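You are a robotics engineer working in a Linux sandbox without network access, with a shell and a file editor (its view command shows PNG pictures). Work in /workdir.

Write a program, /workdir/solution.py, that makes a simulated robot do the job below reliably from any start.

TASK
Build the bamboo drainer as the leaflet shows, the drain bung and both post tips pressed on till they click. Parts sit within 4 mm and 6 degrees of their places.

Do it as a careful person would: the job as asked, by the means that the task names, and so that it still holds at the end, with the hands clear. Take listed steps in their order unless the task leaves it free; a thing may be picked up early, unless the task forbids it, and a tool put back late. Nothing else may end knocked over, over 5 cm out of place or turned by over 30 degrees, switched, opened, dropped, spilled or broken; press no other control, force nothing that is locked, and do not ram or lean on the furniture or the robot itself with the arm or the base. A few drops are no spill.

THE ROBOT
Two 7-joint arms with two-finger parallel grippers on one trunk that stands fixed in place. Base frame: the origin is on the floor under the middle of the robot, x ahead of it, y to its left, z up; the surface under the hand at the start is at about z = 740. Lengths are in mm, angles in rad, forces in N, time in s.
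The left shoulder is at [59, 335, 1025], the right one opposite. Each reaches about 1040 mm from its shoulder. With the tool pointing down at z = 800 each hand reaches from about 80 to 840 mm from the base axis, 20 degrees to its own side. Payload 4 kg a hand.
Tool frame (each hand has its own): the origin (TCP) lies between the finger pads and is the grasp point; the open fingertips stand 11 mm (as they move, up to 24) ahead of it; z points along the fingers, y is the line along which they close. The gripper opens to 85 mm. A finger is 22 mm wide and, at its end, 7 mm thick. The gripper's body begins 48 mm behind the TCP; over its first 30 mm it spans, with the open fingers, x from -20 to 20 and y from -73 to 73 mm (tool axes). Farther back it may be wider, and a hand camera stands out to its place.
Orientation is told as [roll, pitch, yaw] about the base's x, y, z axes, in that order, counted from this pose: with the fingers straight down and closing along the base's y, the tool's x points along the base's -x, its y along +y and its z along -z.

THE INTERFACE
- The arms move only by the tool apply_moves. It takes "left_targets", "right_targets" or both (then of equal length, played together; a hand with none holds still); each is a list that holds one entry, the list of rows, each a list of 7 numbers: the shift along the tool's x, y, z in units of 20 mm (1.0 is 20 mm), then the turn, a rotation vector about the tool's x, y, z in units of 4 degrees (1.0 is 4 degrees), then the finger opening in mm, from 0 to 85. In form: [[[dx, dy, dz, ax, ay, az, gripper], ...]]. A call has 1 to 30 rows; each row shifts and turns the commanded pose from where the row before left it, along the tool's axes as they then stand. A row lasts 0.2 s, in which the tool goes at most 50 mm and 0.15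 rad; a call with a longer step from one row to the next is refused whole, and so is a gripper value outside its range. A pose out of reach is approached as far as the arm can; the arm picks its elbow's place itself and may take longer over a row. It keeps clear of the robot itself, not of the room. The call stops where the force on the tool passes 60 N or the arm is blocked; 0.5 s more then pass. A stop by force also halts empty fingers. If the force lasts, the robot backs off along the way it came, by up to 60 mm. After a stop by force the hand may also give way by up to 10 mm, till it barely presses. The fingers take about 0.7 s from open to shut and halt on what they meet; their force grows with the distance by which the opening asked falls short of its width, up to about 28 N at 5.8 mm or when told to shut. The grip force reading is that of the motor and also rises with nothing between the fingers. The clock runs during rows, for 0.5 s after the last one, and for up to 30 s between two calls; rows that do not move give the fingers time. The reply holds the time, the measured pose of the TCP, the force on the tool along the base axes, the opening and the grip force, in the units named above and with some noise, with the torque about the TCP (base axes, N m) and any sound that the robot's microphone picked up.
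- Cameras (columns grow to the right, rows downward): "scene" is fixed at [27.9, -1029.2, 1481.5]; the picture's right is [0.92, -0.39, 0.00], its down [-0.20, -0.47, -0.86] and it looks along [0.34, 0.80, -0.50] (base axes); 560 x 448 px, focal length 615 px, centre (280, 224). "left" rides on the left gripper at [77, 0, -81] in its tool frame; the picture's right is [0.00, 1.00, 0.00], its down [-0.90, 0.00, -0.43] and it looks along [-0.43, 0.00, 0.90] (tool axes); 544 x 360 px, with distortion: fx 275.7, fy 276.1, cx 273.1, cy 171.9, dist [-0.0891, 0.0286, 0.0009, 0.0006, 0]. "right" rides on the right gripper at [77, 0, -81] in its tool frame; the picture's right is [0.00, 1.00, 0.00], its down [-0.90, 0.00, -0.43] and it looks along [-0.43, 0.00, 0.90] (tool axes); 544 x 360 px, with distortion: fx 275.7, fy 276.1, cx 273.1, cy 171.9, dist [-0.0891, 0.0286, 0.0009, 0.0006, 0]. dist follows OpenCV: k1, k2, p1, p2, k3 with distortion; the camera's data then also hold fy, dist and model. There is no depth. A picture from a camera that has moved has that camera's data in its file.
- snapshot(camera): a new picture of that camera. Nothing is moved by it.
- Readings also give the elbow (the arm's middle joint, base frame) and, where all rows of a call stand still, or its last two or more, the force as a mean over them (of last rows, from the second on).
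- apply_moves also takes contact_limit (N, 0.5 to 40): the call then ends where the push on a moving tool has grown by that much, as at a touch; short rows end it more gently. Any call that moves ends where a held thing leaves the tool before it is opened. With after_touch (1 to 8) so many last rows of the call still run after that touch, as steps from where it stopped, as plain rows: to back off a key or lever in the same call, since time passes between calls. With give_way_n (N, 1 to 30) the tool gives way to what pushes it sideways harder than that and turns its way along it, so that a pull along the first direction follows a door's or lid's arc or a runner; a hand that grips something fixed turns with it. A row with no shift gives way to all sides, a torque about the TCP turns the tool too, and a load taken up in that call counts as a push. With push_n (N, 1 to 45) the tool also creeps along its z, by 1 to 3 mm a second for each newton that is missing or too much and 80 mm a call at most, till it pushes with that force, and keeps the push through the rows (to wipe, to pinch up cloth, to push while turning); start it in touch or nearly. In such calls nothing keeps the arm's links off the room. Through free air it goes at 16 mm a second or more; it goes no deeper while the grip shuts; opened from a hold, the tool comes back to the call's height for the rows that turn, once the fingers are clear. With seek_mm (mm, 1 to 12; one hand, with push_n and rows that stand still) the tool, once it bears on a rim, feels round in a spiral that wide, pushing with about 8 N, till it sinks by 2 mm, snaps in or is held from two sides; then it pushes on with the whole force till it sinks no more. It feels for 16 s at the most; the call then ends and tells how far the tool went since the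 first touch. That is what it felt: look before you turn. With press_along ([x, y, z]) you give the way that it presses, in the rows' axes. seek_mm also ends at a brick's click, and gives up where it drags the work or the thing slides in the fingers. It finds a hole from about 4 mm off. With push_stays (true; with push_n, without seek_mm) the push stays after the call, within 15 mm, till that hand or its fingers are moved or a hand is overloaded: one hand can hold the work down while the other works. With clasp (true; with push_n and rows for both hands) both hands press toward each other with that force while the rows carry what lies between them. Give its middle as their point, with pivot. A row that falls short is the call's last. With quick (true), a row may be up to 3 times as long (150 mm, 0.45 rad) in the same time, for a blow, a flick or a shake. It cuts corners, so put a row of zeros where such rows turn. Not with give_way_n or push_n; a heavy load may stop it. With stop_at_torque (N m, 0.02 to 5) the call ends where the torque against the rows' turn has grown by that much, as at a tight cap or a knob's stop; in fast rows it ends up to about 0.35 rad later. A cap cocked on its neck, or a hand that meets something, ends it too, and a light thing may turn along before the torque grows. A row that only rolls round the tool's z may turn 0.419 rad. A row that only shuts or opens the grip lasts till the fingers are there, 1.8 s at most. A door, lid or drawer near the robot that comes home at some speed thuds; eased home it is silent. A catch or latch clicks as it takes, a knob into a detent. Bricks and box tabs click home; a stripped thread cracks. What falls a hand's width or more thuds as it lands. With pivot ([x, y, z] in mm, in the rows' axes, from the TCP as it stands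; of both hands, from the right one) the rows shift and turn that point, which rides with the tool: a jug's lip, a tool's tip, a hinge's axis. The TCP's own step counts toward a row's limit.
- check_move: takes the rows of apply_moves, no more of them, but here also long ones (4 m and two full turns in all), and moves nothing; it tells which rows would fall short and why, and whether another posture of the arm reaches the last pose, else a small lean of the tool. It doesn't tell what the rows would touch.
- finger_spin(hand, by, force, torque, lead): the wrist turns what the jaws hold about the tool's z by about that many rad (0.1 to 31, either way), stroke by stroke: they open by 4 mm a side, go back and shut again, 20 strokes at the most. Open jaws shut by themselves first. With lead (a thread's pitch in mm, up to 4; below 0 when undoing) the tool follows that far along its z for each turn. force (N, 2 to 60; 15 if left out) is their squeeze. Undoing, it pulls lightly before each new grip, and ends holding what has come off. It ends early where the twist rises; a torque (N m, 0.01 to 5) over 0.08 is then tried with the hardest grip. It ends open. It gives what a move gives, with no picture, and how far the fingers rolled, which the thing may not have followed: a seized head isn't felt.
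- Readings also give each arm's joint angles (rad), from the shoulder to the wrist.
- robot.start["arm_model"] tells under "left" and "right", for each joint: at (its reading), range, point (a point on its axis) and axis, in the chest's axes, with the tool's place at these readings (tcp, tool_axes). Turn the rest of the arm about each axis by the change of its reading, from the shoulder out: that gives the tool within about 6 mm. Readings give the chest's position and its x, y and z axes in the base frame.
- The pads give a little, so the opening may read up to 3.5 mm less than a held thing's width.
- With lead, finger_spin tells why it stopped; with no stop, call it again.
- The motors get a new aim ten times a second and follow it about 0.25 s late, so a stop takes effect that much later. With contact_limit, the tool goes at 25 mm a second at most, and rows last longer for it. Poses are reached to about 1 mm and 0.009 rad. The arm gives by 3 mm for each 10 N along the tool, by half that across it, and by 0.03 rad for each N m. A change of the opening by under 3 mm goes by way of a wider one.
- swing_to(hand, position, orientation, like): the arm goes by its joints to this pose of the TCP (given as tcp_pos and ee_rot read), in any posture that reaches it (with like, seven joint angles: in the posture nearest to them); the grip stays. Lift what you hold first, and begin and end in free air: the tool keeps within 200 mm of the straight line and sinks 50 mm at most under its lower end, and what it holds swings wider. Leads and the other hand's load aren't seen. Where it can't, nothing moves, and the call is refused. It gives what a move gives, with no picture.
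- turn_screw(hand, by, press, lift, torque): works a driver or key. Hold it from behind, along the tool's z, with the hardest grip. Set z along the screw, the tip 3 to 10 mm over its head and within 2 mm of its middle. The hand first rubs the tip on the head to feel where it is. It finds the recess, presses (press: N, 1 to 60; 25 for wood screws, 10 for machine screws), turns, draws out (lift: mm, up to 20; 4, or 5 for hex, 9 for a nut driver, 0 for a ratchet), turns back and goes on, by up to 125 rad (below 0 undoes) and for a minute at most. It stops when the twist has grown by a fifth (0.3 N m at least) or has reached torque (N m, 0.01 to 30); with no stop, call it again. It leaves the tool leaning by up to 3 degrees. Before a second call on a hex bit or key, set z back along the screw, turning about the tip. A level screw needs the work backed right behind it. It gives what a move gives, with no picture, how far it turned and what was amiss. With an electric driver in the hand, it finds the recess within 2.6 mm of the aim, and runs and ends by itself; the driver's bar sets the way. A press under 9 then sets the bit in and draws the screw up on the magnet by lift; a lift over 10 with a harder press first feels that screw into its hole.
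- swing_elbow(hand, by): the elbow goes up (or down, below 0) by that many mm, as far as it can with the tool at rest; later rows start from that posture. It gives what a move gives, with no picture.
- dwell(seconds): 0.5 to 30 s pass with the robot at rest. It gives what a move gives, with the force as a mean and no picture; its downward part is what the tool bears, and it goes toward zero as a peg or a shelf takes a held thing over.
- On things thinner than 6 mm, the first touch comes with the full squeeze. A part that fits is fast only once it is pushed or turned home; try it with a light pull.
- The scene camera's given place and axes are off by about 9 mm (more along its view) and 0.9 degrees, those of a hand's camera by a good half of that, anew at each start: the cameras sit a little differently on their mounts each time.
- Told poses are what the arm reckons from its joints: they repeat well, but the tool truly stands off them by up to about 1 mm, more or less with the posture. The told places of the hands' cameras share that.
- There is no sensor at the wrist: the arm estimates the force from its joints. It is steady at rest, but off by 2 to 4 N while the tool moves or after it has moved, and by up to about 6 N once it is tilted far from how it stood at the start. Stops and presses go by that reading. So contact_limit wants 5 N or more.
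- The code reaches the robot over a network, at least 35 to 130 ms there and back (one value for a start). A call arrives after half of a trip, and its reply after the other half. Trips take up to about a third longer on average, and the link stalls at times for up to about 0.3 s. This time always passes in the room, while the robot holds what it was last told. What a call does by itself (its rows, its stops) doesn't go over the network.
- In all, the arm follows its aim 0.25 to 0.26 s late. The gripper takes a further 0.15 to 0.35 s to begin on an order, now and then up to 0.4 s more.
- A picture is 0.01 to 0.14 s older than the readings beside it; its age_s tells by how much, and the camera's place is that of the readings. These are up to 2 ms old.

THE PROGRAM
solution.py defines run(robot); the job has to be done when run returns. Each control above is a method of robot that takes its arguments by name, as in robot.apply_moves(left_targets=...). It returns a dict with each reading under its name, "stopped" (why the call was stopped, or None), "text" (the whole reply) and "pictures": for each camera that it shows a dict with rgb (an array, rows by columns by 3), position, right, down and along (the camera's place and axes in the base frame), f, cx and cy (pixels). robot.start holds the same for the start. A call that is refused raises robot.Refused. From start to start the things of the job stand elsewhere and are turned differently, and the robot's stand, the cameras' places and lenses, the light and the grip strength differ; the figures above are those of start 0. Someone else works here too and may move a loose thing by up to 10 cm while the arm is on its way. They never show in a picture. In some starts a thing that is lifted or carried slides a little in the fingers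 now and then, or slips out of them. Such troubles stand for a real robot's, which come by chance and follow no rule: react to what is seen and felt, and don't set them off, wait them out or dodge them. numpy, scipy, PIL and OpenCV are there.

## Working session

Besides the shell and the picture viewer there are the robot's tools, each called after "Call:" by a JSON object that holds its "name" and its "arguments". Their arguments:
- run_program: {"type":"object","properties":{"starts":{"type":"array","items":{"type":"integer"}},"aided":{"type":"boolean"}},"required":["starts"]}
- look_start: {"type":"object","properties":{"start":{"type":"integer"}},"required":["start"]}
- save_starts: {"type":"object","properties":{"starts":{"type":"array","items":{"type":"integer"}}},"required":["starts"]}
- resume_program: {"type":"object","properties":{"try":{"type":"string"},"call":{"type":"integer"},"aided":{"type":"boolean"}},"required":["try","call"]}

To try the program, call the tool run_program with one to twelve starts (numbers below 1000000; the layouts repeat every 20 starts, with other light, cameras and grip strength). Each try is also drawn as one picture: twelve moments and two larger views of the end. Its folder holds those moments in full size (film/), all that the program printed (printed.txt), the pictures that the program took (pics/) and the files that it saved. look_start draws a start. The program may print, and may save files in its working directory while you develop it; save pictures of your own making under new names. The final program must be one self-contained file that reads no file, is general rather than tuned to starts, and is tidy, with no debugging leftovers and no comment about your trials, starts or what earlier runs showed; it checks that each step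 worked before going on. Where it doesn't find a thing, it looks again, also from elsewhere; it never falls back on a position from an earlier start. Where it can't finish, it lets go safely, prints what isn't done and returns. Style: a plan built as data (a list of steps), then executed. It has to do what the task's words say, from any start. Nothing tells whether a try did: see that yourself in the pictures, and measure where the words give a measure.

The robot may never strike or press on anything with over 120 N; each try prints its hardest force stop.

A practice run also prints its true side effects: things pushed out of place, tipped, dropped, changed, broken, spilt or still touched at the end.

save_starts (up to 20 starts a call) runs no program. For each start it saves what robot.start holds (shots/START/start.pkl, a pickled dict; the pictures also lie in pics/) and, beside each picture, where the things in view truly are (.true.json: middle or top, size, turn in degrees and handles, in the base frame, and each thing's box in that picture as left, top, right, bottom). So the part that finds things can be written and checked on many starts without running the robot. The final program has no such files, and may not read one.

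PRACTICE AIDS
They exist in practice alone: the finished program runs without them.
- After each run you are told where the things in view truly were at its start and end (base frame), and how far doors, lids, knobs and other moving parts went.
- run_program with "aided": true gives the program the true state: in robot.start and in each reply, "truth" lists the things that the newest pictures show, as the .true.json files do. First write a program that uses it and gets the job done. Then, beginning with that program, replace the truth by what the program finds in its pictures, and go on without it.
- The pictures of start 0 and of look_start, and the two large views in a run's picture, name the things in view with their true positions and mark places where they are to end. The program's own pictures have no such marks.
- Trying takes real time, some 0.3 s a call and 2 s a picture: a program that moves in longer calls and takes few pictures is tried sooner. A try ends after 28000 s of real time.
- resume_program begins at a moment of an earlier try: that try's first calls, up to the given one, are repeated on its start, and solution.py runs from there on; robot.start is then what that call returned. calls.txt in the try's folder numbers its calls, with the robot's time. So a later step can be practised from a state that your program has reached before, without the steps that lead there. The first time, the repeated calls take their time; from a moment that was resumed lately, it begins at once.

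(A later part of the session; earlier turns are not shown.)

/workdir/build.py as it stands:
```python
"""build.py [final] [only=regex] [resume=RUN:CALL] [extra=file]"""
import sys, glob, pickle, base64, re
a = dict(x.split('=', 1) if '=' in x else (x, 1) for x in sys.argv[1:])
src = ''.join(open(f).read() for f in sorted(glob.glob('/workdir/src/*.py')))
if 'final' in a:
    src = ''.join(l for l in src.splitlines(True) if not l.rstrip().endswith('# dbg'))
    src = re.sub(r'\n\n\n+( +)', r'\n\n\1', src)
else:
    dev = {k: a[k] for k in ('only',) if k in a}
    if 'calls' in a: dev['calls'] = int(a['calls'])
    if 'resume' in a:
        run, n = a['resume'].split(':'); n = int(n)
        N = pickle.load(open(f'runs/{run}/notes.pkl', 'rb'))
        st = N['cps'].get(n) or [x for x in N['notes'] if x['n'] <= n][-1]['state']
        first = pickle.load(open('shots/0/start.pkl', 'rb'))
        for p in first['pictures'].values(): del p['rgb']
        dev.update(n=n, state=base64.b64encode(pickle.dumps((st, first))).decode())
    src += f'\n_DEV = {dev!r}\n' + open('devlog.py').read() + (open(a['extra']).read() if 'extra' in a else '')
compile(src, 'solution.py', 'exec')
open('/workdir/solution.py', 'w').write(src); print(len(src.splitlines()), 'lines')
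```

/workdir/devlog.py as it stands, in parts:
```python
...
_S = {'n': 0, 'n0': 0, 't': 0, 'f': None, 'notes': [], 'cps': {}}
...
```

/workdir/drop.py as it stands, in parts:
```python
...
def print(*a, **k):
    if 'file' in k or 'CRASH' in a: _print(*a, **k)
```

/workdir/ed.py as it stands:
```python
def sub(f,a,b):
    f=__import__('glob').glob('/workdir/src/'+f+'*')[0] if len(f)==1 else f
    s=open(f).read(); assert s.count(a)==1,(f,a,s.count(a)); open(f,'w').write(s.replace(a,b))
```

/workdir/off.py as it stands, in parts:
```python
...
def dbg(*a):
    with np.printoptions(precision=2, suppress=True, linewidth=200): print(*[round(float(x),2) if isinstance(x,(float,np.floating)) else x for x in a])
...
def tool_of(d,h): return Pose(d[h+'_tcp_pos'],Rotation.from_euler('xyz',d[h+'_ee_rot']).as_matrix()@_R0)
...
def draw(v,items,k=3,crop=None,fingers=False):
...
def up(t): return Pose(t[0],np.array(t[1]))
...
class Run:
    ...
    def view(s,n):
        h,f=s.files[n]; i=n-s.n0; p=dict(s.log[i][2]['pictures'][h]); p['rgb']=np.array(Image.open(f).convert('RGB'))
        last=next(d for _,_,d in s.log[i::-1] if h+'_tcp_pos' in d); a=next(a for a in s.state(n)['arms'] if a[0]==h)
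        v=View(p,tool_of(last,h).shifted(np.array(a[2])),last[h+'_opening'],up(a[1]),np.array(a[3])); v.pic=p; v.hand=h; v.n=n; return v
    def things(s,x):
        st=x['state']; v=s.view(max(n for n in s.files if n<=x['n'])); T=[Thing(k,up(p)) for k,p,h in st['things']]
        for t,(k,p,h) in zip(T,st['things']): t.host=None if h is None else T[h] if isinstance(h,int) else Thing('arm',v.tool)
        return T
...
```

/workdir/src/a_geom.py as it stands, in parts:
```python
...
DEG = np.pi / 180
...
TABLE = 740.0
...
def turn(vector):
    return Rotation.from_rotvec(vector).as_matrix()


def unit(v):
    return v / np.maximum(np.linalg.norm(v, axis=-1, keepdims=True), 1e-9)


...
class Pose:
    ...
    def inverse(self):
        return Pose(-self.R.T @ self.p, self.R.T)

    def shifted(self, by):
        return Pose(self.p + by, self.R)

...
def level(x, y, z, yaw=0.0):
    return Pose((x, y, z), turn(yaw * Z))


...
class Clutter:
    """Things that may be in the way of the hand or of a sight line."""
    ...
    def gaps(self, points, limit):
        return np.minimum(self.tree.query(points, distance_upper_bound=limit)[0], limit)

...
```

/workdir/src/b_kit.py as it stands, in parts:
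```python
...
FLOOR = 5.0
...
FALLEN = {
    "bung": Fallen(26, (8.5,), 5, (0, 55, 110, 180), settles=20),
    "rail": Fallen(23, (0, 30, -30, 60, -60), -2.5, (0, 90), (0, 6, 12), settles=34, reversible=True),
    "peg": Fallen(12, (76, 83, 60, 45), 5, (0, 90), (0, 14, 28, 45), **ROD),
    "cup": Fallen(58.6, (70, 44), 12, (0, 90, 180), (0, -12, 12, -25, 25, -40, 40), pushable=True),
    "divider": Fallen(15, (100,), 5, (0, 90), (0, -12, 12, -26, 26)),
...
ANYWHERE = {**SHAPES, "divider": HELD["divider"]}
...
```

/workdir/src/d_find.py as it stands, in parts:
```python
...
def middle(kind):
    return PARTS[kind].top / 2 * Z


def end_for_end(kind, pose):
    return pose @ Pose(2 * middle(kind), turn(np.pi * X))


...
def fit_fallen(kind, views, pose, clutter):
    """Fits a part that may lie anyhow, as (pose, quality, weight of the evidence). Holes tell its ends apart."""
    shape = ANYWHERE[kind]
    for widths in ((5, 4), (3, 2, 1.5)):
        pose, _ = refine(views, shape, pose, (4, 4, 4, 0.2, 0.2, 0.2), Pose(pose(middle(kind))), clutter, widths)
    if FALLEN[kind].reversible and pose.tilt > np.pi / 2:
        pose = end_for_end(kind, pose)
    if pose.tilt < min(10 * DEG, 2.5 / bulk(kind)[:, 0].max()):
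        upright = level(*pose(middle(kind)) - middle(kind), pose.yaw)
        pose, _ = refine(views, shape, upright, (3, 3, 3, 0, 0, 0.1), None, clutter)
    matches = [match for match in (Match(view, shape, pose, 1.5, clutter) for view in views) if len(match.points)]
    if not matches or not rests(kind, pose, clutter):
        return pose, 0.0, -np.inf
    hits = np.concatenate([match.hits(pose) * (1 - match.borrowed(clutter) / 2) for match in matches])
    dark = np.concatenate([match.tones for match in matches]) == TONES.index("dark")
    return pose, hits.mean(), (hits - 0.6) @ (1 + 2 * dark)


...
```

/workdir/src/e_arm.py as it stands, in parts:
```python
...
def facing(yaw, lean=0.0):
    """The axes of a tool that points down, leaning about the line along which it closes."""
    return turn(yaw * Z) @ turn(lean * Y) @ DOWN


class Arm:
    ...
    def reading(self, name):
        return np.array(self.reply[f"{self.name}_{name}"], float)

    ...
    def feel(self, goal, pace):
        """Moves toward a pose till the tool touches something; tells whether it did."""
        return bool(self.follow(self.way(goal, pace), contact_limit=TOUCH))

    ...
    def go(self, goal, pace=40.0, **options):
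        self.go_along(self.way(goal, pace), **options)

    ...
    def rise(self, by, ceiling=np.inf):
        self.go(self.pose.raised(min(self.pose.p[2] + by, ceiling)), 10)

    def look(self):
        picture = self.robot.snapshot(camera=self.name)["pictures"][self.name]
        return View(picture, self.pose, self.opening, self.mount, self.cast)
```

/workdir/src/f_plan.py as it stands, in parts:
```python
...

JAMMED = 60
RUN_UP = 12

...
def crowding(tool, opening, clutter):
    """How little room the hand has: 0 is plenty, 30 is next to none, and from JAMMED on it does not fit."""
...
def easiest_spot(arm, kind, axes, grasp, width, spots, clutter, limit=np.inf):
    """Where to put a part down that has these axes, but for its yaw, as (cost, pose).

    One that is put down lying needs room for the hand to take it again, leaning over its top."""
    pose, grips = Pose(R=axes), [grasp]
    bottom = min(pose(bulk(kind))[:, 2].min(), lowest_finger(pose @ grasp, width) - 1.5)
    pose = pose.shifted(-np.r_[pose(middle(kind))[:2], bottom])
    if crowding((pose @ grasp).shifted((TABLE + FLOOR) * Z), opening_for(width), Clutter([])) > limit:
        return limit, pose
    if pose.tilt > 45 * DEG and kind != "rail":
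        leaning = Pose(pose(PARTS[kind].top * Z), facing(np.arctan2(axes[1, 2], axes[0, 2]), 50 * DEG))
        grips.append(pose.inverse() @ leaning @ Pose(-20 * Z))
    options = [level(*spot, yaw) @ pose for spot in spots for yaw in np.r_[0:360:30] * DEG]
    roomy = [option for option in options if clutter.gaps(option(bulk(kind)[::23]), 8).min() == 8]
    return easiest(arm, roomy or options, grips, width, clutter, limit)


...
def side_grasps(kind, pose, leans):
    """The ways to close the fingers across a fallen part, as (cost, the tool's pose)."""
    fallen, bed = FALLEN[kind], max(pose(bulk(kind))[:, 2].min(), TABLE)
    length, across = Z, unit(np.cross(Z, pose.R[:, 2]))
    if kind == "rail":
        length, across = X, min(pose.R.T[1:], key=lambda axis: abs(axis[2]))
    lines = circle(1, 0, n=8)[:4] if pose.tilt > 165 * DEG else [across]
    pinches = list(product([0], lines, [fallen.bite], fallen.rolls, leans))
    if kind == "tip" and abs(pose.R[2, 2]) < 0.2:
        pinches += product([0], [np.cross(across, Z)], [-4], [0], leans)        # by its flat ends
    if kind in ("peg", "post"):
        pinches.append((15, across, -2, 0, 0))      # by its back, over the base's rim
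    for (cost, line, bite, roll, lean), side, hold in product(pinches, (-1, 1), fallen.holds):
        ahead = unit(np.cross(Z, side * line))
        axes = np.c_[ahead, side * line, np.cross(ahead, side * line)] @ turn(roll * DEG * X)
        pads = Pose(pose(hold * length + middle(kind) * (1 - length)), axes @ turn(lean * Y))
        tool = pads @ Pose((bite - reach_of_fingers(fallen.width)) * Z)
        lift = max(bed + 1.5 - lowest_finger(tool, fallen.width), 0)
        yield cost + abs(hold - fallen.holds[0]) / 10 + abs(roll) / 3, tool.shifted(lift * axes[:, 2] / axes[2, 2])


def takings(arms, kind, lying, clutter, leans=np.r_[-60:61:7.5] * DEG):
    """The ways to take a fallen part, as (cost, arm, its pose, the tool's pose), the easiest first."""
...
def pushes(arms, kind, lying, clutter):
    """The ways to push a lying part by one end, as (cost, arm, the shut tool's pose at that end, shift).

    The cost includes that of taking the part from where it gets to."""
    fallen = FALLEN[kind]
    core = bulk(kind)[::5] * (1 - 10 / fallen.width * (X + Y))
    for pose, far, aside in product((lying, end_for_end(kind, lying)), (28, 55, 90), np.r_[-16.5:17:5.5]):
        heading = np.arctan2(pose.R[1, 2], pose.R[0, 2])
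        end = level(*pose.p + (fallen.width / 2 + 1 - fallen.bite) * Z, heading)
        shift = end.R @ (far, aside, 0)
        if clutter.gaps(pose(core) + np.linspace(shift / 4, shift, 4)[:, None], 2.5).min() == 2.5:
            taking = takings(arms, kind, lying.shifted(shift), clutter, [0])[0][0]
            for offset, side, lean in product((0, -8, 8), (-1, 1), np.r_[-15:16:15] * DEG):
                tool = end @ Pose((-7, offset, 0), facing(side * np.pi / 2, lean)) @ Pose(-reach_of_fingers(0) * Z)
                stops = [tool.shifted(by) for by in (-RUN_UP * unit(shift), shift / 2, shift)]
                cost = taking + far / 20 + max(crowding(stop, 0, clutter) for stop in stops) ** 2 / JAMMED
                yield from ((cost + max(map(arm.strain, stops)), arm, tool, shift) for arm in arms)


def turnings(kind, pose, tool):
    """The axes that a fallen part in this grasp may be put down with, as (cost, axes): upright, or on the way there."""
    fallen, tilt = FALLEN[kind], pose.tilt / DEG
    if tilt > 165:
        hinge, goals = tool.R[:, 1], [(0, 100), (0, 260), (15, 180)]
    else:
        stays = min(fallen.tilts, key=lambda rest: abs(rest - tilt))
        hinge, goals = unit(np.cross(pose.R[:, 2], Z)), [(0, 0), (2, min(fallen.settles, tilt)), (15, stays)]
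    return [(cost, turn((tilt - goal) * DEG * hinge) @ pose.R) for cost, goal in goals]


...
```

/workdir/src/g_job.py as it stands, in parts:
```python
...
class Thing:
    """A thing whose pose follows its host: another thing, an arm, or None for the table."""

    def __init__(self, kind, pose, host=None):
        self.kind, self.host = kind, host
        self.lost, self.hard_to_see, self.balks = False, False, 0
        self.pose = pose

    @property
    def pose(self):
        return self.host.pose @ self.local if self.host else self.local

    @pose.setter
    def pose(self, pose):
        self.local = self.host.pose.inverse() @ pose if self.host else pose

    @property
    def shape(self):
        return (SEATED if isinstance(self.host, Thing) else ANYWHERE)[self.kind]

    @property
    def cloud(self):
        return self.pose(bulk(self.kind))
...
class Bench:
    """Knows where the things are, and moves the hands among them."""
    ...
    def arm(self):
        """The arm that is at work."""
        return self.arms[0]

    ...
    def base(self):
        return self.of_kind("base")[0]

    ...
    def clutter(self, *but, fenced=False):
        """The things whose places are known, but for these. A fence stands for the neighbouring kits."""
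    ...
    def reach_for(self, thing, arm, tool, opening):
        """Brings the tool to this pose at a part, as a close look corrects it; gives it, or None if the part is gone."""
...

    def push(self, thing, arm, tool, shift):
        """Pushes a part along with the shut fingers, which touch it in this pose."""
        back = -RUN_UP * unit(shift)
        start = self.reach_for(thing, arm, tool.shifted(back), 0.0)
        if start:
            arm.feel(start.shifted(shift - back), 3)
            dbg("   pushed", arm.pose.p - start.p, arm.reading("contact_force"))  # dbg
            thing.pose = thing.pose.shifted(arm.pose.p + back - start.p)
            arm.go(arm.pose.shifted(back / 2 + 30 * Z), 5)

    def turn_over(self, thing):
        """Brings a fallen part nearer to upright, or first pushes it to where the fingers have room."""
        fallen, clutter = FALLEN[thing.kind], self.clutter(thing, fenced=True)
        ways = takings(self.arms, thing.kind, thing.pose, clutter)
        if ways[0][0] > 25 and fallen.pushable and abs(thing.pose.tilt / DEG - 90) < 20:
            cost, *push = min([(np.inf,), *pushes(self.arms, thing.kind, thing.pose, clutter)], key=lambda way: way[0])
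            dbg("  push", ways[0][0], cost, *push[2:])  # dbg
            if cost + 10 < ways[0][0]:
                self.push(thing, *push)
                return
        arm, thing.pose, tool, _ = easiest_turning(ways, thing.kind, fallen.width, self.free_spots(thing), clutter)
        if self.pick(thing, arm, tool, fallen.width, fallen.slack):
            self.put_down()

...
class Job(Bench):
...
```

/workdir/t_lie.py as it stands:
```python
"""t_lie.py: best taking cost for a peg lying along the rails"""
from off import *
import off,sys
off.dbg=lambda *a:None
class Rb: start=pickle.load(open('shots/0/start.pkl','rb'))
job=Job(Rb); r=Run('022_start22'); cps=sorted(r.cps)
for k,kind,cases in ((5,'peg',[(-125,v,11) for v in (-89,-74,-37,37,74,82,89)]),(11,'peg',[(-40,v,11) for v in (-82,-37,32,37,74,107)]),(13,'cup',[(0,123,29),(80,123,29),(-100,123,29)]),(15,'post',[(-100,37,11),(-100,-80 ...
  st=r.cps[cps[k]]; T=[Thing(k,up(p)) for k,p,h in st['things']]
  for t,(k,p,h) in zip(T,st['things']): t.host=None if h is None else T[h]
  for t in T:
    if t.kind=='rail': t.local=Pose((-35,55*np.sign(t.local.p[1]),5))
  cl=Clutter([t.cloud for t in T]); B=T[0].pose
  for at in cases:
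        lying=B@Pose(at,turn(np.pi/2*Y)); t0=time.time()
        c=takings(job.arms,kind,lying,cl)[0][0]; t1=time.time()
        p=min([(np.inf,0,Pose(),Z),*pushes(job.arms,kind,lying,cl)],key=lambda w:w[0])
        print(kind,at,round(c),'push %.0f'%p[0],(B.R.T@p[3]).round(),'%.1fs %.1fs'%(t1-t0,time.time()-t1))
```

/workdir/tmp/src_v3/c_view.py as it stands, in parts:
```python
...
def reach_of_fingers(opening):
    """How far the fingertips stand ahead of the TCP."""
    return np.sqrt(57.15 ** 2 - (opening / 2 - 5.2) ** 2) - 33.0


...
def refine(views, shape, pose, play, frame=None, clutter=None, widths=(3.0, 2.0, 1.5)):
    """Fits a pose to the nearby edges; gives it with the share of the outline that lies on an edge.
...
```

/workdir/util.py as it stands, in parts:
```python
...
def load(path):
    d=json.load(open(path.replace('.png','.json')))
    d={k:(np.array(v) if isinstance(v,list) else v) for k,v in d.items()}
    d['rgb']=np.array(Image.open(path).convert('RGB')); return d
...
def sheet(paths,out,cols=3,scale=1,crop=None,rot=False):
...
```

Call:
{"name": "resume_program", "arguments": {"try": "023_start2", "call": 179}}

```text
start 2: the program ran to its end; ended at 1218 s after 300 calls; force stops 0; side effects: none; picture: runs/024_start2/film.png
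truly, at the start (base frame, mm): drainer base middle [525.0, -40.0, 753.0], turned -88.0 degrees; bamboo rail middle [286.0, -148.0, 751.0], turned -92.0 degrees; bamboo rail middle [340.0, -79.0, 751.0], turned -95.0 degrees; bamboo peg middle [404.0, 205.0, 790.0], turned -87.0 degrees; bamboo peg middle [446.0, 207.0, 790.0], turned -87.0 degrees; bamboo peg middle [488.0, 210.0, 790.0], turned -87.0 degrees; bamboo peg middle [530.0, 212.0, 790.0], turned -87.0 degrees; bamboo peg middle [572.0, 215.0, 790.0], turned -87.0 degrees; bamboo peg middle [407.0, 161.0, 790.0], turned -87.0 degrees; bamboo peg middle [449.0, 163.0, 790.0], turned -87.0 degrees; bamboo peg middle [491.0, 166.0, 790.0], turned -87.0 degrees; bamboo peg middle [532.0, 168.0, 790.0], turned -87.0 degrees; bamboo peg middle [574.0, 171.0, 790.0], turned -87.0 degrees; glass post middle [614.0, 217.0, 807.0], turned -87.0 degrees; glass post middle [616.0, 173.0, 807.0], turned -87.0 degrees; cutlery cup middle [576.0, -315.0, 784.0], turned 35.0 degrees
truly, at the end (base frame, mm): drainer base middle [522.0, -40.0, 753.0], turned -87.0 degrees; bamboo rail middle [466.0, -9.0, 756.0], turned -87.0 degrees; bamboo rail middle [575.0, -2.0, 756.0], turned -86.0 degrees; bamboo peg middle [404.0, 205.0, 790.0], turned -87.0 degrees; bamboo peg middle [446.0, 207.0, 790.0], turned -87.0 degrees; bamboo peg middle [488.0, 210.0, 790.0], turned -87.0 degrees; bamboo peg middle [530.0, 212.0, 790.0], turned -87.0 degrees; bamboo peg middle [595.0, 47.0, 751.0], turned 1.0 degrees; bamboo peg middle [406.0, 161.0, 790.0], turned -87.0 degrees; bamboo peg middle [448.0, 163.0, 790.0], turned -87.0 degrees; bamboo peg middle [575.0, -3.0, 790.0], turned -55.0 degrees; bamboo peg middle [578.0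, -43.0, 790.0], turned -55.0 degrees; bamboo peg middle [580.0, -83.0, 790.0], turned -100.0 degrees; glass post middle [613.0, 217.0, 807.0], turned -87.0 degrees; glass post middle [616.0, 173.0, 807.0], turned -87.0 degrees; cutlery cup middle [576.0, -315.0, 784.0], turned 35.0 degrees
peg 4 of the cup-side rail: the peg does not sit in its place
peg 4 of the cup-side rail: the left hand did not arrive (stopped in row 5 (left hand): the force on the tool changed by as much as was asked)
peg 4 of the cup-side rail: the fingers shut to 0 mm on the peg
peg 4 of the cup-side rail: the left hand did not arrive (stopped in row 5 (left hand): the force on the tool changed by as much as was asked)
peg 4 of the cup-side rail: the fingers shut to 0 mm on the peg
peg 4 of the cup-side rail: the left hand did not arrive (stopped in row 5 (left hand): the force on the tool changed by as much as was asked)
peg 4 of the cup-side rail: the right hand did not arrive (stopped in row 5 (right hand): the force on the tool changed by as much as was asked)
peg 4 of the cup-side rail: the left hand did not arrive (stopped in row 5 (left hand): the force on the tool changed by as much as was asked)
peg 4 of the cup-side rail: the left hand did not arrive (stopped in row 5 (left hand): the force on the tool changed by as much as was asked)
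peg 4 of the cup-side rail: the right hand did not arrive (stopped in row 5 (right hand): the force on the tool changed by as much as was asked)
peg 4 of the cup-side rail: the fingers did not get down to the peg
peg 4 of the cup-side rail: the left hand did not arrive (stopped in row 5 (left hand): the force on the tool changed by as much as was asked)
peg 4 of the cup-side rail: the fingers shut to 0 mm on the peg
peg 4 of the cup-side rail: the fingers shut to 0 mm on the peg
CRASH ('call budget')
                                            ^^^^^^^^^^^^^^^^^^^^^^^^^^^^^^^^^
RuntimeError: call budget
```

```bash
cd /workdir; W=170 ./lg 024_start2 185 300 'travel\|checkp\|found\|SEARCH\|locate base'
```

```text
187 sits peg q 0.31 d [0.14 -1.02 3.36] [0. -0.73 0.03] at [578.8 37.2 748.6]
187 TROUBLE the peg does not sit in its place
201 fallen peg q 0.79 d [0. -0. 0.] [0. 0. 0.] at [596.8 -0.2 749.5]
201 push 82.37 119.64 [16.19 -28.18 0.]
201 turning peg left 98.69 [598. 85. 770.] [-0. 7. 89.] [339. -81. 766.] [0. 8. 59.]
204 locate peg q 0.99 d [-0.01 2.12 0.] [0. -0. 0.2] at [596.8 1.9 749.5]
205 TROUBLE the left hand did not arrive (row 5: the force on the tool changed by as much as was asked)
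220 fallen peg q 0.84 d [0. -0. 0.] [0. 0. 0.] at [600.7 89.8 749.8]
220 push 78.27 159.58 [10.7 -28.11 0.]
220 turning peg left 94.58 [610. 88. 776.] [21. 14. 95.] [348. -84. 771.] [21. 14. 65.]
223 locate peg q 0.93 d [-0.27 1.3 0.] [0. -0. 0.03] at [599.5 1.1 749.9]
226 shut 0.0 33.5 miss [0.99 1.14 -4.6] force [-0.6 3.2 1.2]
226 TROUBLE the fingers shut to 0 mm on the peg
242 fallen peg q 0.85 d [0. 0. 0.] [0. 0. 0.] at [600.5 89.9 749.9]
242 push 80.63 108.38 [16.08 -55.12 0.]
242 turning peg left 101.19 [600. 21. 771.] [0. 22. 90.] [330. -95. 767.] [0. 22. 240.]
245 locate peg q 0.95 d [-0.57 2.2 0.] [-0. -0. 0.21] at [599.9 92.1 749.9]
246 TROUBLE the left hand did not arrive (row 5: the force on the tool changed by as much as was asked)
261 fallen peg q 0.85 d [-0. 0. 0.] [0. 0. 0.] at [600.1 89.8 749.6]
261 push 82.05 152.9 [10.77 -28.09 0.]
261 turning peg left 99.64 [609. 62. 775.] [20. 7. 92.] [335. -106. 771.] [20. 7. 62.]
264 locate peg q 0.89 d [-0.18 1.19 0.] [-0. 0. -0.05] at [599.1 1. 749.8]
267 shut 0.0 31.9 miss [1.76 1.73 -5.52] force [-1. 2.2 2.]
267 TROUBLE the fingers shut to 0 mm on the peg
283 fallen peg q 0.81 d [-0. 0. -0.] [0. 0. 0.] at [596.3 91.1 750.5]
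283 push 83.83 100.58 [5.66 -27.97 0.]
283 turning peg left 100.15 [596. 53. 772.] [0. 22. 90.] [322. -110. 767.] [0. 22. 60.]
286 locate peg q 1.0 d [-0.23 0.63 0.] [-0. 0. -0.03] at [596.5 1.7 751.2]
287 TROUBLE the left hand did not arrive (row 5: the force on the tool changed by as much as was asked)
```

```bash
cd /workdir && cat > q.py <<'E'
from ed import sub
sub('d','''        pose, _ = refine(views, shape, upright, (3, 3, 3, 0, 0, 0.1), None, clutter)
''','''        pose, _ = refine(views, shape, upright, (3, 3, 3, 0, 0, 0.1), None, clutter)
    centre = pose(middle(kind))
    for z in TABLE + FALLEN[kind].width / 2 + np.array([0, FLOOR]):
        if kind in RODS and abs(pose.R[2, 2]) < 0.04 and abs(centre[2] - z) < FLOOR / 2:
            frame = level(*centre[:2], z, pose.heading)
            lying = frame @ Pose(R=turn(np.pi / 2 * Y)) @ Pose(-middle(kind))
            pose, _ = refine(views, shape, lying, (3, 3, 0, 0, 0, 0.1), frame, clutter)
''')
sub('a','''    @property
    def tilt(self):''','''    @property
    def heading(self):
        """The way that the z axis leans."""
        return np.arctan2(self.R[1, 2], self.R[0, 2])

    @property
    def tilt(self):''')
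sub('b','ROD = {','RODS = ("peg", "post")\nROD = {')
sub('f','kind in ("peg", "post")','kind in RODS')
sub('f','np.arctan2(axes[1, 2], axes[0, 2])','pose.heading')
s=open('src/f_plan.py').read()
a=s.index('    for pose, far, aside in'); b=s.index('def turnings')
s=s[:a]+'''    for pose, far, aside in product((lying, end_for_end(kind, lying)), (28, 55, 90), (0, -1, 1)):
        end = level(*pose.p + (fallen.width / 2 + 1.5 - fallen.bite) * Z, pose.heading)
        shifts = [end.R @ (far, aside * by, 0) for by in range(18)]
        free = [shift for shift in shifts if clutter.gaps(pose(core) + shift, 5).min() > 4.5]
        if free and clutter.gaps(pose(core) + np.linspace(0, free[-1], 5)[1:, None], 5).min() > 2.5:
            taking = takings(arms, kind, lying.shifted(free[-1]), clutter, [0])[0][0]
            shift = free[-1] + 3 * aside * end.R[:, 1]
            for offset, side, lean in product((0, -9, 9), (-1, 1), np.r_[-15:16:15] * DEG):
                tool = end @ Pose((-7, offset, 0), facing(side * np.pi / 2, lean)) @ Pose(-reach_of_fingers(0) * Z)
                stops = [tool.shifted(by) for by in (-RUN_UP * end.R[:, 0], shift / 2, shift)]
                cost = taking + far / 20 + max(crowding(stop, 0, clutter) for stop in stops) ** 2 / JAMMED
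                yield from ((cost + max(map(arm.strain, stops)), arm, stops[0], stops[2].p - stops[0].p) for arm in arms)


'''+s[b:]
s=s.replace("as (cost, arm, the shut tool's pose at that end, shift)","as (cost, arm, the shut tool's pose behind it, its shift)").replace('RUN_UP = 12','RUN_UP = 8')
open('src/f_plan.py','w').write(s)
s=open('src/g_job.py').read()
a=s.index('    def push('); b=s.index('    def turn_over')
s=s[:a]+'''    def push(self, thing, arm, tool, shift):
        """Pushes a part along with the shut fingers, from this pose behind it."""
        tool = self.reach_for(thing, arm, tool, 0.0)
        if tool:
            arm.feel(arm.pose.shifted(shift), 3)
            dbg("   pushed", arm.pose.p - tool.p, arm.reading("contact_force"))  # dbg
            thing.pose = thing.pose.shifted(arm.pose.p - tool.p)
            arm.go(arm.pose.shifted(30 * Z - 6 * unit(shift)), 5)

'''+s[b:]
open('src/g_job.py','w').write(s)
E
python q.py; python t_lie.py | head -14; cat > t_turn.py <<'E'
"""t_turn.py RUN CALL...: takings and pushes for the part found at that call"""
from off import *
import off,sys
class Rb: start=pickle.load(open('shots/0/start.pkl','rb'))
job=Job(Rb); r=Run(sys.argv[1])
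for n in map(int,sys.argv[2:]):
    x=[x for x in r.notes if x['n']<=n and x['what']=='fallen'][-1]; T=r.things(x); kind=x['kind']
    cl=Clutter([t.cloud for t,l in zip(T,x['state']['lost']) if not l]); B=T[0].pose
    vs=[r.view(m) for m in [m for m in sorted(r.files) if m<=x['n']][-3:]]
    lying,q,_=fit_fallen(kind,vs,up(x['pose']),cl)
    c=takings(job.arms,kind,lying,cl)[0][0]
    p=min([(np.inf,0,Pose(),Z),*pushes(job.arms,kind,lying,cl)],key=lambda w:w[0])
    print(n,'q %.2f'%q,(B.inverse()@lying)([0*Z,2*middle(kind)]).round(1).tolist(),round(c),'push %.0f'%p[0],(B.R.T@p[3]).round())
E
python t_turn.py 024_start2 201 220 242 261 283
```

```text
peg (-125, -89, 11) 41 push 50 [36. -0.  0.] 3.8s 2.3s
peg (-125, -74, 11) 86 push 47 [ 36. -19.   0.] 4.1s 3.6s
peg (-125, -37, 11) 83 push 20 [36. 20.  0.] 4.3s 3.9s
peg (-125, 37, 11) 83 push 18 [ 36. -20.   0.] 4.7s 4.2s
peg (-125, 74, 11) 86 push 51 [63. 19.  0.] 5.0s 4.7s
peg (-125, 82, 11) 83 push 51 [63. 11.  0.] 5.0s 4.7s
peg (-125, 89, 11) 41 push 51 [63. -0.  0.] 5.0s 3.1s
peg (-40, -82, 11) 87 push 46 [ 98. -11.   0.] 3.5s 4.2s
peg (-40, -37, 11) 85 push 19 [98.  0.  0.] 3.9s 6.0s
peg (-40, 32, 11) 87 push 17 [-63. -17.   0.] 4.2s 5.4s
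peg (-40, 37, 11) 86 push 22 [-63. -20.   0.] 4.3s 5.2s
peg (-40, 74, 11) 87 push 82 [36. 19.  0.] 4.7s 4.8s
peg (-40, 107, 11) 29 push 10 [36. 20.  0.] 5.0s 6.9s
cup (0, 123, 29) 16 push 21 [36.  0.  0.] 0.2s 3.2s
201 q 0.78 [[-38.5, 72.9, 11.0], [-128.4, 77.0, 11.0]] 82 push 57 [37. 16.  0.]
220 q 0.83 [[-38.4, 75.9, 11.0], [-128.3, 80.2, 11.0]] 73 push 69 [37. 12.  0.]
242 q 0.85 [[-128.1, 79.8, 11.0], [-38.2, 75.7, 11.0]] 75 push 64 [37. 13.  0.]
261 q 0.84 [[-128.4, 79.8, 11.0], [-38.5, 75.7, 11.0]] 75 push 64 [37. 13.  0.]
283 q 0.81 [[-127.9, 78.1, 11.0], [-38.0, 74.6, 11.0]] 83 push 60 [37. 15.  0.]
```

```bash
cd /workdir && sed -i 's/^JAMMED = 60/JAMMED = 90/' src/f_plan.py && cat > quiet.py <<'E'

_print = print
def print(*a, **k):
    if 'file' in k or 'CRASH' in a: _print(*a, **k)
E
python build.py resume=024_start2:201 only='peg 4 of the cup' calls=220 extra=quiet.py
```

```text
1921 lines
```

Call:
{"name": "resume_program", "arguments": {"try": "023_start2", "call": 179}}

```text
start 2: the program ran to its end; ended at 974 s after 220 calls; force stops 0; side effects: none; picture: runs/025_start2/film.png
truly, at the start (base frame, mm): drainer base middle [525.0, -40.0, 753.0], turned -88.0 degrees; bamboo rail middle [286.0, -148.0, 751.0], turned -92.0 degrees; bamboo rail middle [340.0, -79.0, 751.0], turned -95.0 degrees; bamboo peg middle [404.0, 205.0, 790.0], turned -87.0 degrees; bamboo peg middle [446.0, 207.0, 790.0], turned -87.0 degrees; bamboo peg middle [488.0, 210.0, 790.0], turned -87.0 degrees; bamboo peg middle [530.0, 212.0, 790.0], turned -87.0 degrees; bamboo peg middle [572.0, 215.0, 790.0], turned -87.0 degrees; bamboo peg middle [407.0, 161.0, 790.0], turned -87.0 degrees; bamboo peg middle [449.0, 163.0, 790.0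], turned -87.0 degrees; bamboo peg middle [491.0, 166.0, 790.0], turned -87.0 degrees; bamboo peg middle [532.0, 168.0, 790.0], turned -87.0 degrees; bamboo peg middle [574.0, 171.0, 790.0], turned -87.0 degrees; glass post middle [614.0, 217.0, 807.0], turned -87.0 degrees; glass post middle [616.0, 173.0, 807.0], turned -87.0 degrees; cutlery cup middle [576.0, -315.0, 784.0], turned 35.0 degrees
truly, at the end (base frame, mm): drainer base middle [536.0, -47.0, 753.0], turned -92.0 degrees; bamboo rail middle [482.0, -11.0, 756.0], turned -92.0 degrees; bamboo rail middle [592.0, -15.0, 756.0], turned -92.0 degrees; bamboo peg middle [404.0, 205.0, 790.0], turned -87.0 degrees; bamboo peg middle [446.0, 207.0, 790.0], turned -87.0 degrees; bamboo peg middle [488.0, 210.0, 790.0], turned -87.0 degrees; bamboo peg middle [530.0, 212.0, 790.0], turned -87.0 degrees; bamboo peg middle [611.0, 5.0, 751.0], turned -2.0 degrees; bamboo peg middle [406.0, 161.0, 790.0], turned -87.0 degrees; bamboo peg middle [448.0, 163.0, 790.0], turned -87.0 degrees; bamboo peg middle [592.0, -15.0, 790.0], turned -61.0 degrees; bamboo peg middle [591.0, -55.0, 790.0], turned -62.0 degrees; bamboo peg middle [590.0, -95.0, 790.0], turned -106.0 degrees; glass post middle [613.0, 217.0, 807.0], turned -87.0 degrees; glass post middle [616.0, 173.0, 807.0], turned -87.0 degrees; cutlery cup middle [576.0, -315.0, 784.0], turned 35.0 degrees
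CRASH ('call budget')
                                            ^^^^^^^^^^^^^^^^^^^^^^^^^^^^^^^^^
RuntimeError: call budget
```

```bash
cd /workdir; W=170 ./lg 025_start2 185 420 'travel\|checkp\|found\|SEARCH\|locate base'
```

```text
202 STEP peg 4 of the cup-side rail
214 fallen peg q 0.8 d [0. 0. 0.] [0. 0. 0.] at [598.3 90.8 751.]
214 push 111.56 54.23 [17.72 -36.14 0.]
217 locate peg q 1.0 d [-0.04 0.43 -0.] [-0. 0. -0.1] at [598.2 91.2 751.]
220 pushed [17.84 -36.94 0.01] [-2.4 4.2 0.]
234 fallen peg q 0.8 d [0. -0. 0.] [0. 0. 0.] at [608. 62.3 751.]
234 push 113.45 56.59 [16.82 -36.57 0.]
237 locate peg q 1.0 d [0.35 0.85 0.] [-0. -0. -0.11] at [608.3 63.2 751.]
240 pushed [12.06 -28.05 0.91] [-0.3 0.8 3.9]
254 fallen peg q 0.84 d [0. -0. 0.] [0. 0. 0.] at [606.3 -31.6 751.]
254 push 111.08 59.72 [15.12 -36.83 0.]
257 locate peg q 1.0 d [0.09 0.22 0.] [0. 0. 0.07] at [606.4 -31.3 751.]
260 pushed [6.17 -16.97 1.01] [0.6 0.2 2.1]
274 fallen peg q 0.93 d [-0. 0. 0.] [0. 0. 0.] at [609.2 55.9 751.]
274 push 115.15 61.16 [17.68 -36.67 0.]
277 SWING left [-0.64 0.2 -0.02 1.53 0. 1.41 2.55] 
281 locate peg q 1.0 d [0.74 -0.21 0.] [0. -0. -0.27] at [610. 55.7 751.]
284 pushed [18.52 -37.69 0.13] [-0.9 0.9 -1.4]
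298 fallen peg q 0.89 d [0. 0. 0.] [0. 0. 0.] at [605.6 -34.3 751.]
298 push 115.7 61.44 [17.48 -36.76 0.]
301 locate peg q 1.0 d [0.4 -0.16 0.] [-0. -0. -0.] at [606. -34.4 751.]
304 pushed [18.28 -37.32 0.03] [-0.2 1.8 0.3]
318 fallen peg q 0.92 d [0. 0. 0.] [0. 0. 0.] at [607.9 -37.7 751.]
318 push 111.93 63.21 [18.26 -36.91 0.]
321 locate peg q 1.0 d [0.38 -0.59 0.] [-0. -0. 0.04] at [608.3 -38.3 751.]
324 pushed [17.81 -37.46 0.33] [0.1 1. 0.6]
338 fallen peg q 0.9 d [0. -0. 0.] [0. 0. 0.] at [612.2 51.8 751.]
338 push 111.54 63.69 [18.35 -36.87 0.]
341 locate peg q 1.0 d [0.47 -0.19 0.] [0. 0. -0.22] at [612.7 51.6 751.]
344 pushed [19.72 -37.39 0.03] [-0.3 1.1 0.1]
358 fallen peg q 0.93 d [0. 0. 0.] [0. 0. 0.] at [612.2 52.2 751.]
358 push 111.65 63.2 [18.31 -36.89 0.]
361 locate peg q 1.0 d [0.18 -0.53 0.] [-0. 0. 0.04] at [612.4 51.7 751.]
364 pushed [17.97 -37.09 0.23] [-0.8 2.1 0.3]
378 fallen peg q 0.93 d [0. 0. 0.] [0. 0. 0.] at [609. -40.6 751.]
378 push 110.23 68.83 [18.43 -36.83 0.]
381 locate peg q 1.0 d [0.24 -0.36 0.] [0. -0. -0.07] at [609.3 -40.9 751.]
384 pushed [18.59 -37.49 0.23] [0.5 1.2 0.]
398 fallen peg q 0.92 d [0. 0. 0.] [0. 0. 0.] at [609.2 -40.8 751.]
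398 push 109.66 69.02 [18.43 -36.83 0.]
401 locate peg q 1.0 d [0.17 -0.31 0.] [0. 0. -0.04] at [609.4 -41.1 751.]
404 pushed [18.26 -37.59 0.33] [0.8 2. 0.]
418 fallen peg q 0.93 d [0. -0. 0.] [0. 0. 0.] at [608.9 -40.8 751.]
418 push 109.41 69.02 [18.39 -36.85 0.]
```

```bash
cd /workdir; cat > q.py <<'E'
from off import *
r=Run('025_start2'); ims=[]
for x in r.notes:
    if x['what']=='fallen':
        T=r.things(x); B=T[0].pose; print(x['n'],(B.inverse()@up(x['pose']))([0*Z,90*Z])[:,:2].round(1).tolist(),B.p.round(1),round(B.yaw/DEG,1))
    if x['what']=='locate' and x['kind']=='peg':
        n=x['n']; h=r.files[n][0]
        for m in (n+2,n+3):
            d=r.log[m-r.n0][2]; a=next(a for a in x['state']['arms'] if a[0]==h); t=B.inverse()@tool_of(d,h).shifted(np.array(a[2]))
            print('     ',m,t(reach_of_fingers(0)*Z).round(1),t.R[:,2].round(2),d[h+'_opening'],end='')
        print()
        if n<310: ims.append(draw(r.view(n),[(ANYWHERE['peg'],up(x['pose']))],1))
sheet(ims[:4],'tmp/a.png',2)
E
python q.py
```

```text
214 [[-128.7, 77.1], [-38.8, 73.0]] [526.  -40.6 740. ] -87.9
      219 [-144.    78.4   14.4] [ 0. -0. -1.] 0.0      220 [-106.4   94.1   13.5] [ 0. -0. -1.] 0.0
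234 [[-104.5, 76.5], [-14.5, 73.4]] [531.7 -42.3 740. ] -89.9
      239 [-119.4   86.3   14.3] [ 0.    0.01 -1.  ] 0.0      240 [-91.7  98.4  14.4] [ 0.01  0.   -1.  ] 0.0
254 [[-13.9, 73.5], [-103.8, 77.4]] [532.7 -44.8 740. ] -90.5
      259 [-119.3   87.    14.4] [-0.01  0.   -1.  ] 0.0      260 [-101.8   93.3   14.5] [-0.  0. -1.] 0.0
274 [[-103.5, 74.5], [-13.5, 72.7]] [533.  -46.4 740. ] -91.0
      283 [-117.6   84.1   13.8] [-0.  0. -1.] 0.0      284 [-80.8 103.8  13.6] [-0.  0. -1.] 0.0
298 [[-13.0, 72.4], [-102.9, 74.8]] [533.  -46.2 740. ] -90.8
      303 [-117.6   85.    13.8] [ 0. -0. -1.] 0.0      304 [-80.4 103.4  13.5] [ 0. -0. -1.] 0.0
318 [[-11.3, 72.4], [-101.3, 74.2]] [535.2 -47.  740. ] -91.6
      323 [-114.9   83.8   14.1] [-0. -0. -1.] 0.0      324 [-78.6 102.5  13.8] [-0. -0. -1.] 0.0
338 [[-101.1, 74.3], [-11.1, 72.6]] [535.2 -47.3 740. ] -91.5
      343 [-116.4   84.6   13.6] [ 0.    0.01 -1.  ] 0.0      344 [-78.9 105.   13.5] [-0.    0.01 -1.  ] 0.0
358 [[-101.3, 74.3], [-11.4, 72.6]] [535.1 -47.  740. ] -91.6
      363 [-116.    83.8   13.1] [-0. -0. -1.] 0.0      364 [-79.1 102.6  13.7] [-0. -0. -1.] 0.0
378 [[-9.4, 72.6], [-99.4, 73.4]] [536.2 -47.5 740. ] -91.9
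      383 [-114.    83.    13.9] [-0.01 -0.   -1.  ] 0.0      384 [-77.2 102.6  13.7] [-0.01 -0.   -1.  ] 0.0
398 [[-9.2, 72.5], [-99.2, 73.5]] [536.4 -47.7 740. ] -91.9
      403 [-113.3   83.1   13.9] [-0.  0. -1.] 0.0      404 [-76.9 102.4  13.8] [-0.  0. -1.] 0.0
418 [[-9.3, 72.5], [-99.3, 73.4]] [536.1 -47.6 740. ] -92.0Traceback (most recent call last):
  File "/workdir/q.py", line 9, in <module>
    d=r.log[m-r.n0][2]; a=next(a for a in x['state']['arms'] if a[0]==h); t=B.inverse()@tool_of(d,h).shifted(np.array(a[2]))
      ~~~~~^^^^^^^^
IndexError: list index out of range
```

View /workdir/tmp/a.png

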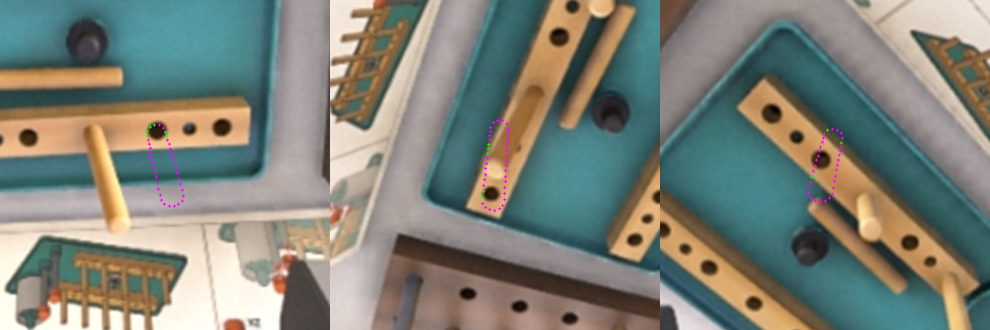

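```bash
cd /workdir && cat quiet.py > exp.py && cat >> exp.py <<'E'
def _show(job, tag):
    arm = job.arm; arm.look(); T = _S['truth']; T = T['things'] if isinstance(T, dict) else T
    b = next(t for t in T if 'base' in t['name']); B = level(*b['centre'][:2], 740, b['yaw'] * DEG)
    p = [(B.inverse()(t['centre']), t.get('yaw'), t.get('foot_top_z')) for t in T if 'peg' in t['name'] and t['centre'][2] < 770]
    dbg('EXP', tag, 'tip', B.inverse()(arm.pose(reach_of_fingers(0) * Z)), 'F', arm.reading('contact_force'), 'base', b['centre'], b['yaw'], *p)
def _push(self, thing, arm, tool, shift):
    tool = self.reach_for(thing, arm, tool, 0.0); _show(self, 0)
    for i in range(6):
        arm.feel(arm.pose.shifted(shift / 6), 3); _show(self, i + 1)
    arm.go(arm.pose.shifted(30 * Z - 6 * unit(shift)), 5); _show(self, 'up')
    for at in ((-148, 20, 0), (-120, 10, 0), (-175, 10, 0)):
        t = Pose(self.base.pose(at), arm.pose.R) @ Pose(-reach_of_fingers(0) * Z)
        arm.go(t.shifted(45 * Z)); arm.go(t.shifted(20 * Z)); arm.feel(t.shifted(-5 * Z), 0.8); _show(self, at); arm.rise(40)
    raise RuntimeError('enough')
Bench.push = _push
E
python build.py resume=024_start2:201 only='peg 4 of the cup' calls=220 extra=exp.py
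```

```text
1936 lines
```

Call:
{"name": "resume_program", "arguments": {"try": "023_start2", "call": 179, "aided": true}}

```text
start 2: the program ran to its end; ended at 414 s after 48 calls; force stops 0; side effects: none; picture: runs/026_start2/film.png
truly, at the start (base frame, mm): drainer base middle [525.0, -40.0, 753.0], turned -88.0 degrees; bamboo rail middle [286.0, -148.0, 751.0], turned -92.0 degrees; bamboo rail middle [340.0, -79.0, 751.0], turned -95.0 degrees; bamboo peg middle [404.0, 205.0, 790.0], turned -87.0 degrees; bamboo peg middle [446.0, 207.0, 790.0], turned -87.0 degrees; bamboo peg middle [488.0, 210.0, 790.0], turned -87.0 degrees; bamboo peg middle [530.0, 212.0, 790.0], turned -87.0 degrees; bamboo peg middle [572.0, 215.0, 790.0], turned -87.0 degrees; bamboo peg middle [407.0, 161.0, 790.0], turned -87.0 degrees; bamboo peg middle [449.0, 163.0, 790.0], turned -87.0 degrees; bamboo peg middle [491.0, 166.0, 790.0], turned -87.0 degrees; bamboo peg middle [532.0, 168.0, 790.0], turned -87.0 degrees; bamboo peg middle [574.0, 171.0, 790.0], turned -87.0 degrees; glass post middle [614.0, 217.0, 807.0], turned -87.0 degrees; glass post middle [616.0, 173.0, 807.0], turned -87.0 degrees; cutlery cup middle [576.0, -315.0, 784.0], turned 35.0 degrees
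truly, at the end (base frame, mm): drainer base middle [526.0, -40.0, 753.0], turned -88.0 degrees; bamboo rail middle [470.0, -8.0, 756.0], turned -88.0 degrees; bamboo rail middle [579.0, -4.0, 756.0], turned -88.0 degrees; bamboo peg middle [404.0, 205.0, 790.0], turned -87.0 degrees; bamboo peg middle [446.0, 207.0, 790.0], turned -87.0 degrees; bamboo peg middle [488.0, 210.0, 790.0], turned -87.0 degrees; bamboo peg middle [530.0, 212.0, 790.0], turned -87.0 degrees; bamboo peg middle [406.0, 161.0, 790.0], turned -87.0 degrees; bamboo peg middle [448.0, 163.0, 790.0], turned -87.0 degrees; bamboo peg middle [579.0, -4.0, 790.0], turned -58.0 degrees; bamboo peg middle [581.0, -44.0, 790.0], turned -58.0 degrees; bamboo peg middle [583.0, -84.0, 790.0], turned -102.0 degrees; glass post middle [613.0, 217.0, 807.0], turned -87.0 degrees; glass post middle [616.0, 173.0, 807.0], turned -87.0 degrees; cutlery cup middle [576.0, -315.0, 784.0], turned 35.0 degrees; cup divider middle [487.0, -255.0, 794.0], turned -89.0 degrees
CRASH ~~~~~~~~~^^^^^^^^^^^^^^
  File "solution.py", line 1935, in _push
    raise RuntimeError('enough')
RuntimeError: enough
```

```bash
cd /workdir; W=220 ./lg 026_start2 185 420 'travel\|checkp\|found\|SEARCH\|locate base'
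```

```text
202 STEP peg 4 of the cup-side rail
214 fallen peg q 0.79 d [0. 0. 0.] [0. 0. 0.] at [597.4 0.5 751.]
214 push 111.42 54.11 [17.72 -36.14 0.]
217 locate peg q 1.0 d [0. 0.53 0.] [-0. 0. -0.11] at [597.4 1.1 751.]
220 EXP 0 tip [-143.54 77.84 14.31] F [-1. 2.3 4.5] base [526.0, -40.0, 753.0] -88.0 (([-83.43, 74.96, 11.]), -1.0, [743.0, 759.0]) (([-229.42, -8. , 12.]), -87.0, [740.0, 765.0])
222 EXP 1 tip [-137.67 79.83 14.21] F [-1.6 4.2 1.2] base [526.0, -40.0, 753.0] -88.0 (([-83.43, 74.96, 11.]), -1.0, [743.0, 759.0]) (([-229.42, -8. , 12.]), -87.0, [740.0, 765.0])
224 EXP 2 tip [-130.96 83. 13.81] F [-0.7 2. 1.4] base [526.0, -40.0, 753.0] -88.0 (([-80.44, 74.85, 11.]), -1.0, [743.0, 759.0]) (([-229.42, -8. , 12.]), -87.0, [740.0, 765.0])
226 EXP 3 tip [-126.05 85.93 15.31] F [-2.1 4.3 2.5] base [526.0, -40.0, 753.0] -88.0 (([-76.44, 74.71, 11.]), -1.0, [744.0, 758.0]) (([-229.42, -8. , 12.]), -87.0, [740.0, 765.0])
228 EXP 4 tip [-120. 88.72 16.01] F [-1.2 6.1 5.2] base [526.0, -40.0, 753.0] -88.0 (([-71.37, 76.54, 11.]), -2.0, [744.0, 758.0]) (([-229.42, -8. , 12.]), -87.0, [740.0, 765.0])
230 EXP 5 tip [-114.61 91.14 16.51] F [-3.9 4.7 5.8] base [526.0, -40.0, 753.0] -88.0 (([-66.34, 77.36, 11.]), -3.0, [744.0, 758.0]) (([-229.42, -8. , 12.]), -87.0, [740.0, 765.0])
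232 EXP 6 tip [-107.88 94.65 16.61] F [-1.9 4.7 5.8] base [526.0, -40.0, 753.0] -88.0 (([-60.31, 78.15, 11.]), -5.0, [743.0, 758.0]) (([-229.42, -8. , 12.]), -87.0, [740.0, 765.0])
234 EXP up tip [-112.74 91.67 43.91] F [-1.9 1.8 0.3] base [526.0, -40.0, 753.0] -88.0 (([-59.31, 78.12, 11.]), -4.0, [744.0, 758.0]) (([-229.42, -8. , 12.]), -87.0, [740.0, 765.0])
238 EXP (-148, 20, 0) tip [-147.7 18.95 14.61] F [-1.1 2.3 3.1] base [526.0, -40.0, 753.0] -88.0 (([-59.31, 78.12, 11.]), -4.0, [744.0, 758.0])
243 EXP (-120, 10, 0) tip [-118.92 9.46 5.41] F [-1. 0.7 1.5] base [526.0, -40.0, 753.0] -88.0 (([-59.31, 78.12, 11.]), -4.0, [744.0, 758.0]) (([-229.42, -8. , 12.]), -87.0, [740.0, 765.0])
248 EXP (-175, 10, 0) tip [-174.73 9.31 0.61] F [-0.1 -0.1 3.1] base [526.0, -40.0, 753.0] -88.0 (([-59.31, 78.12, 11.]), -4.0, [744.0, 758.0])
```

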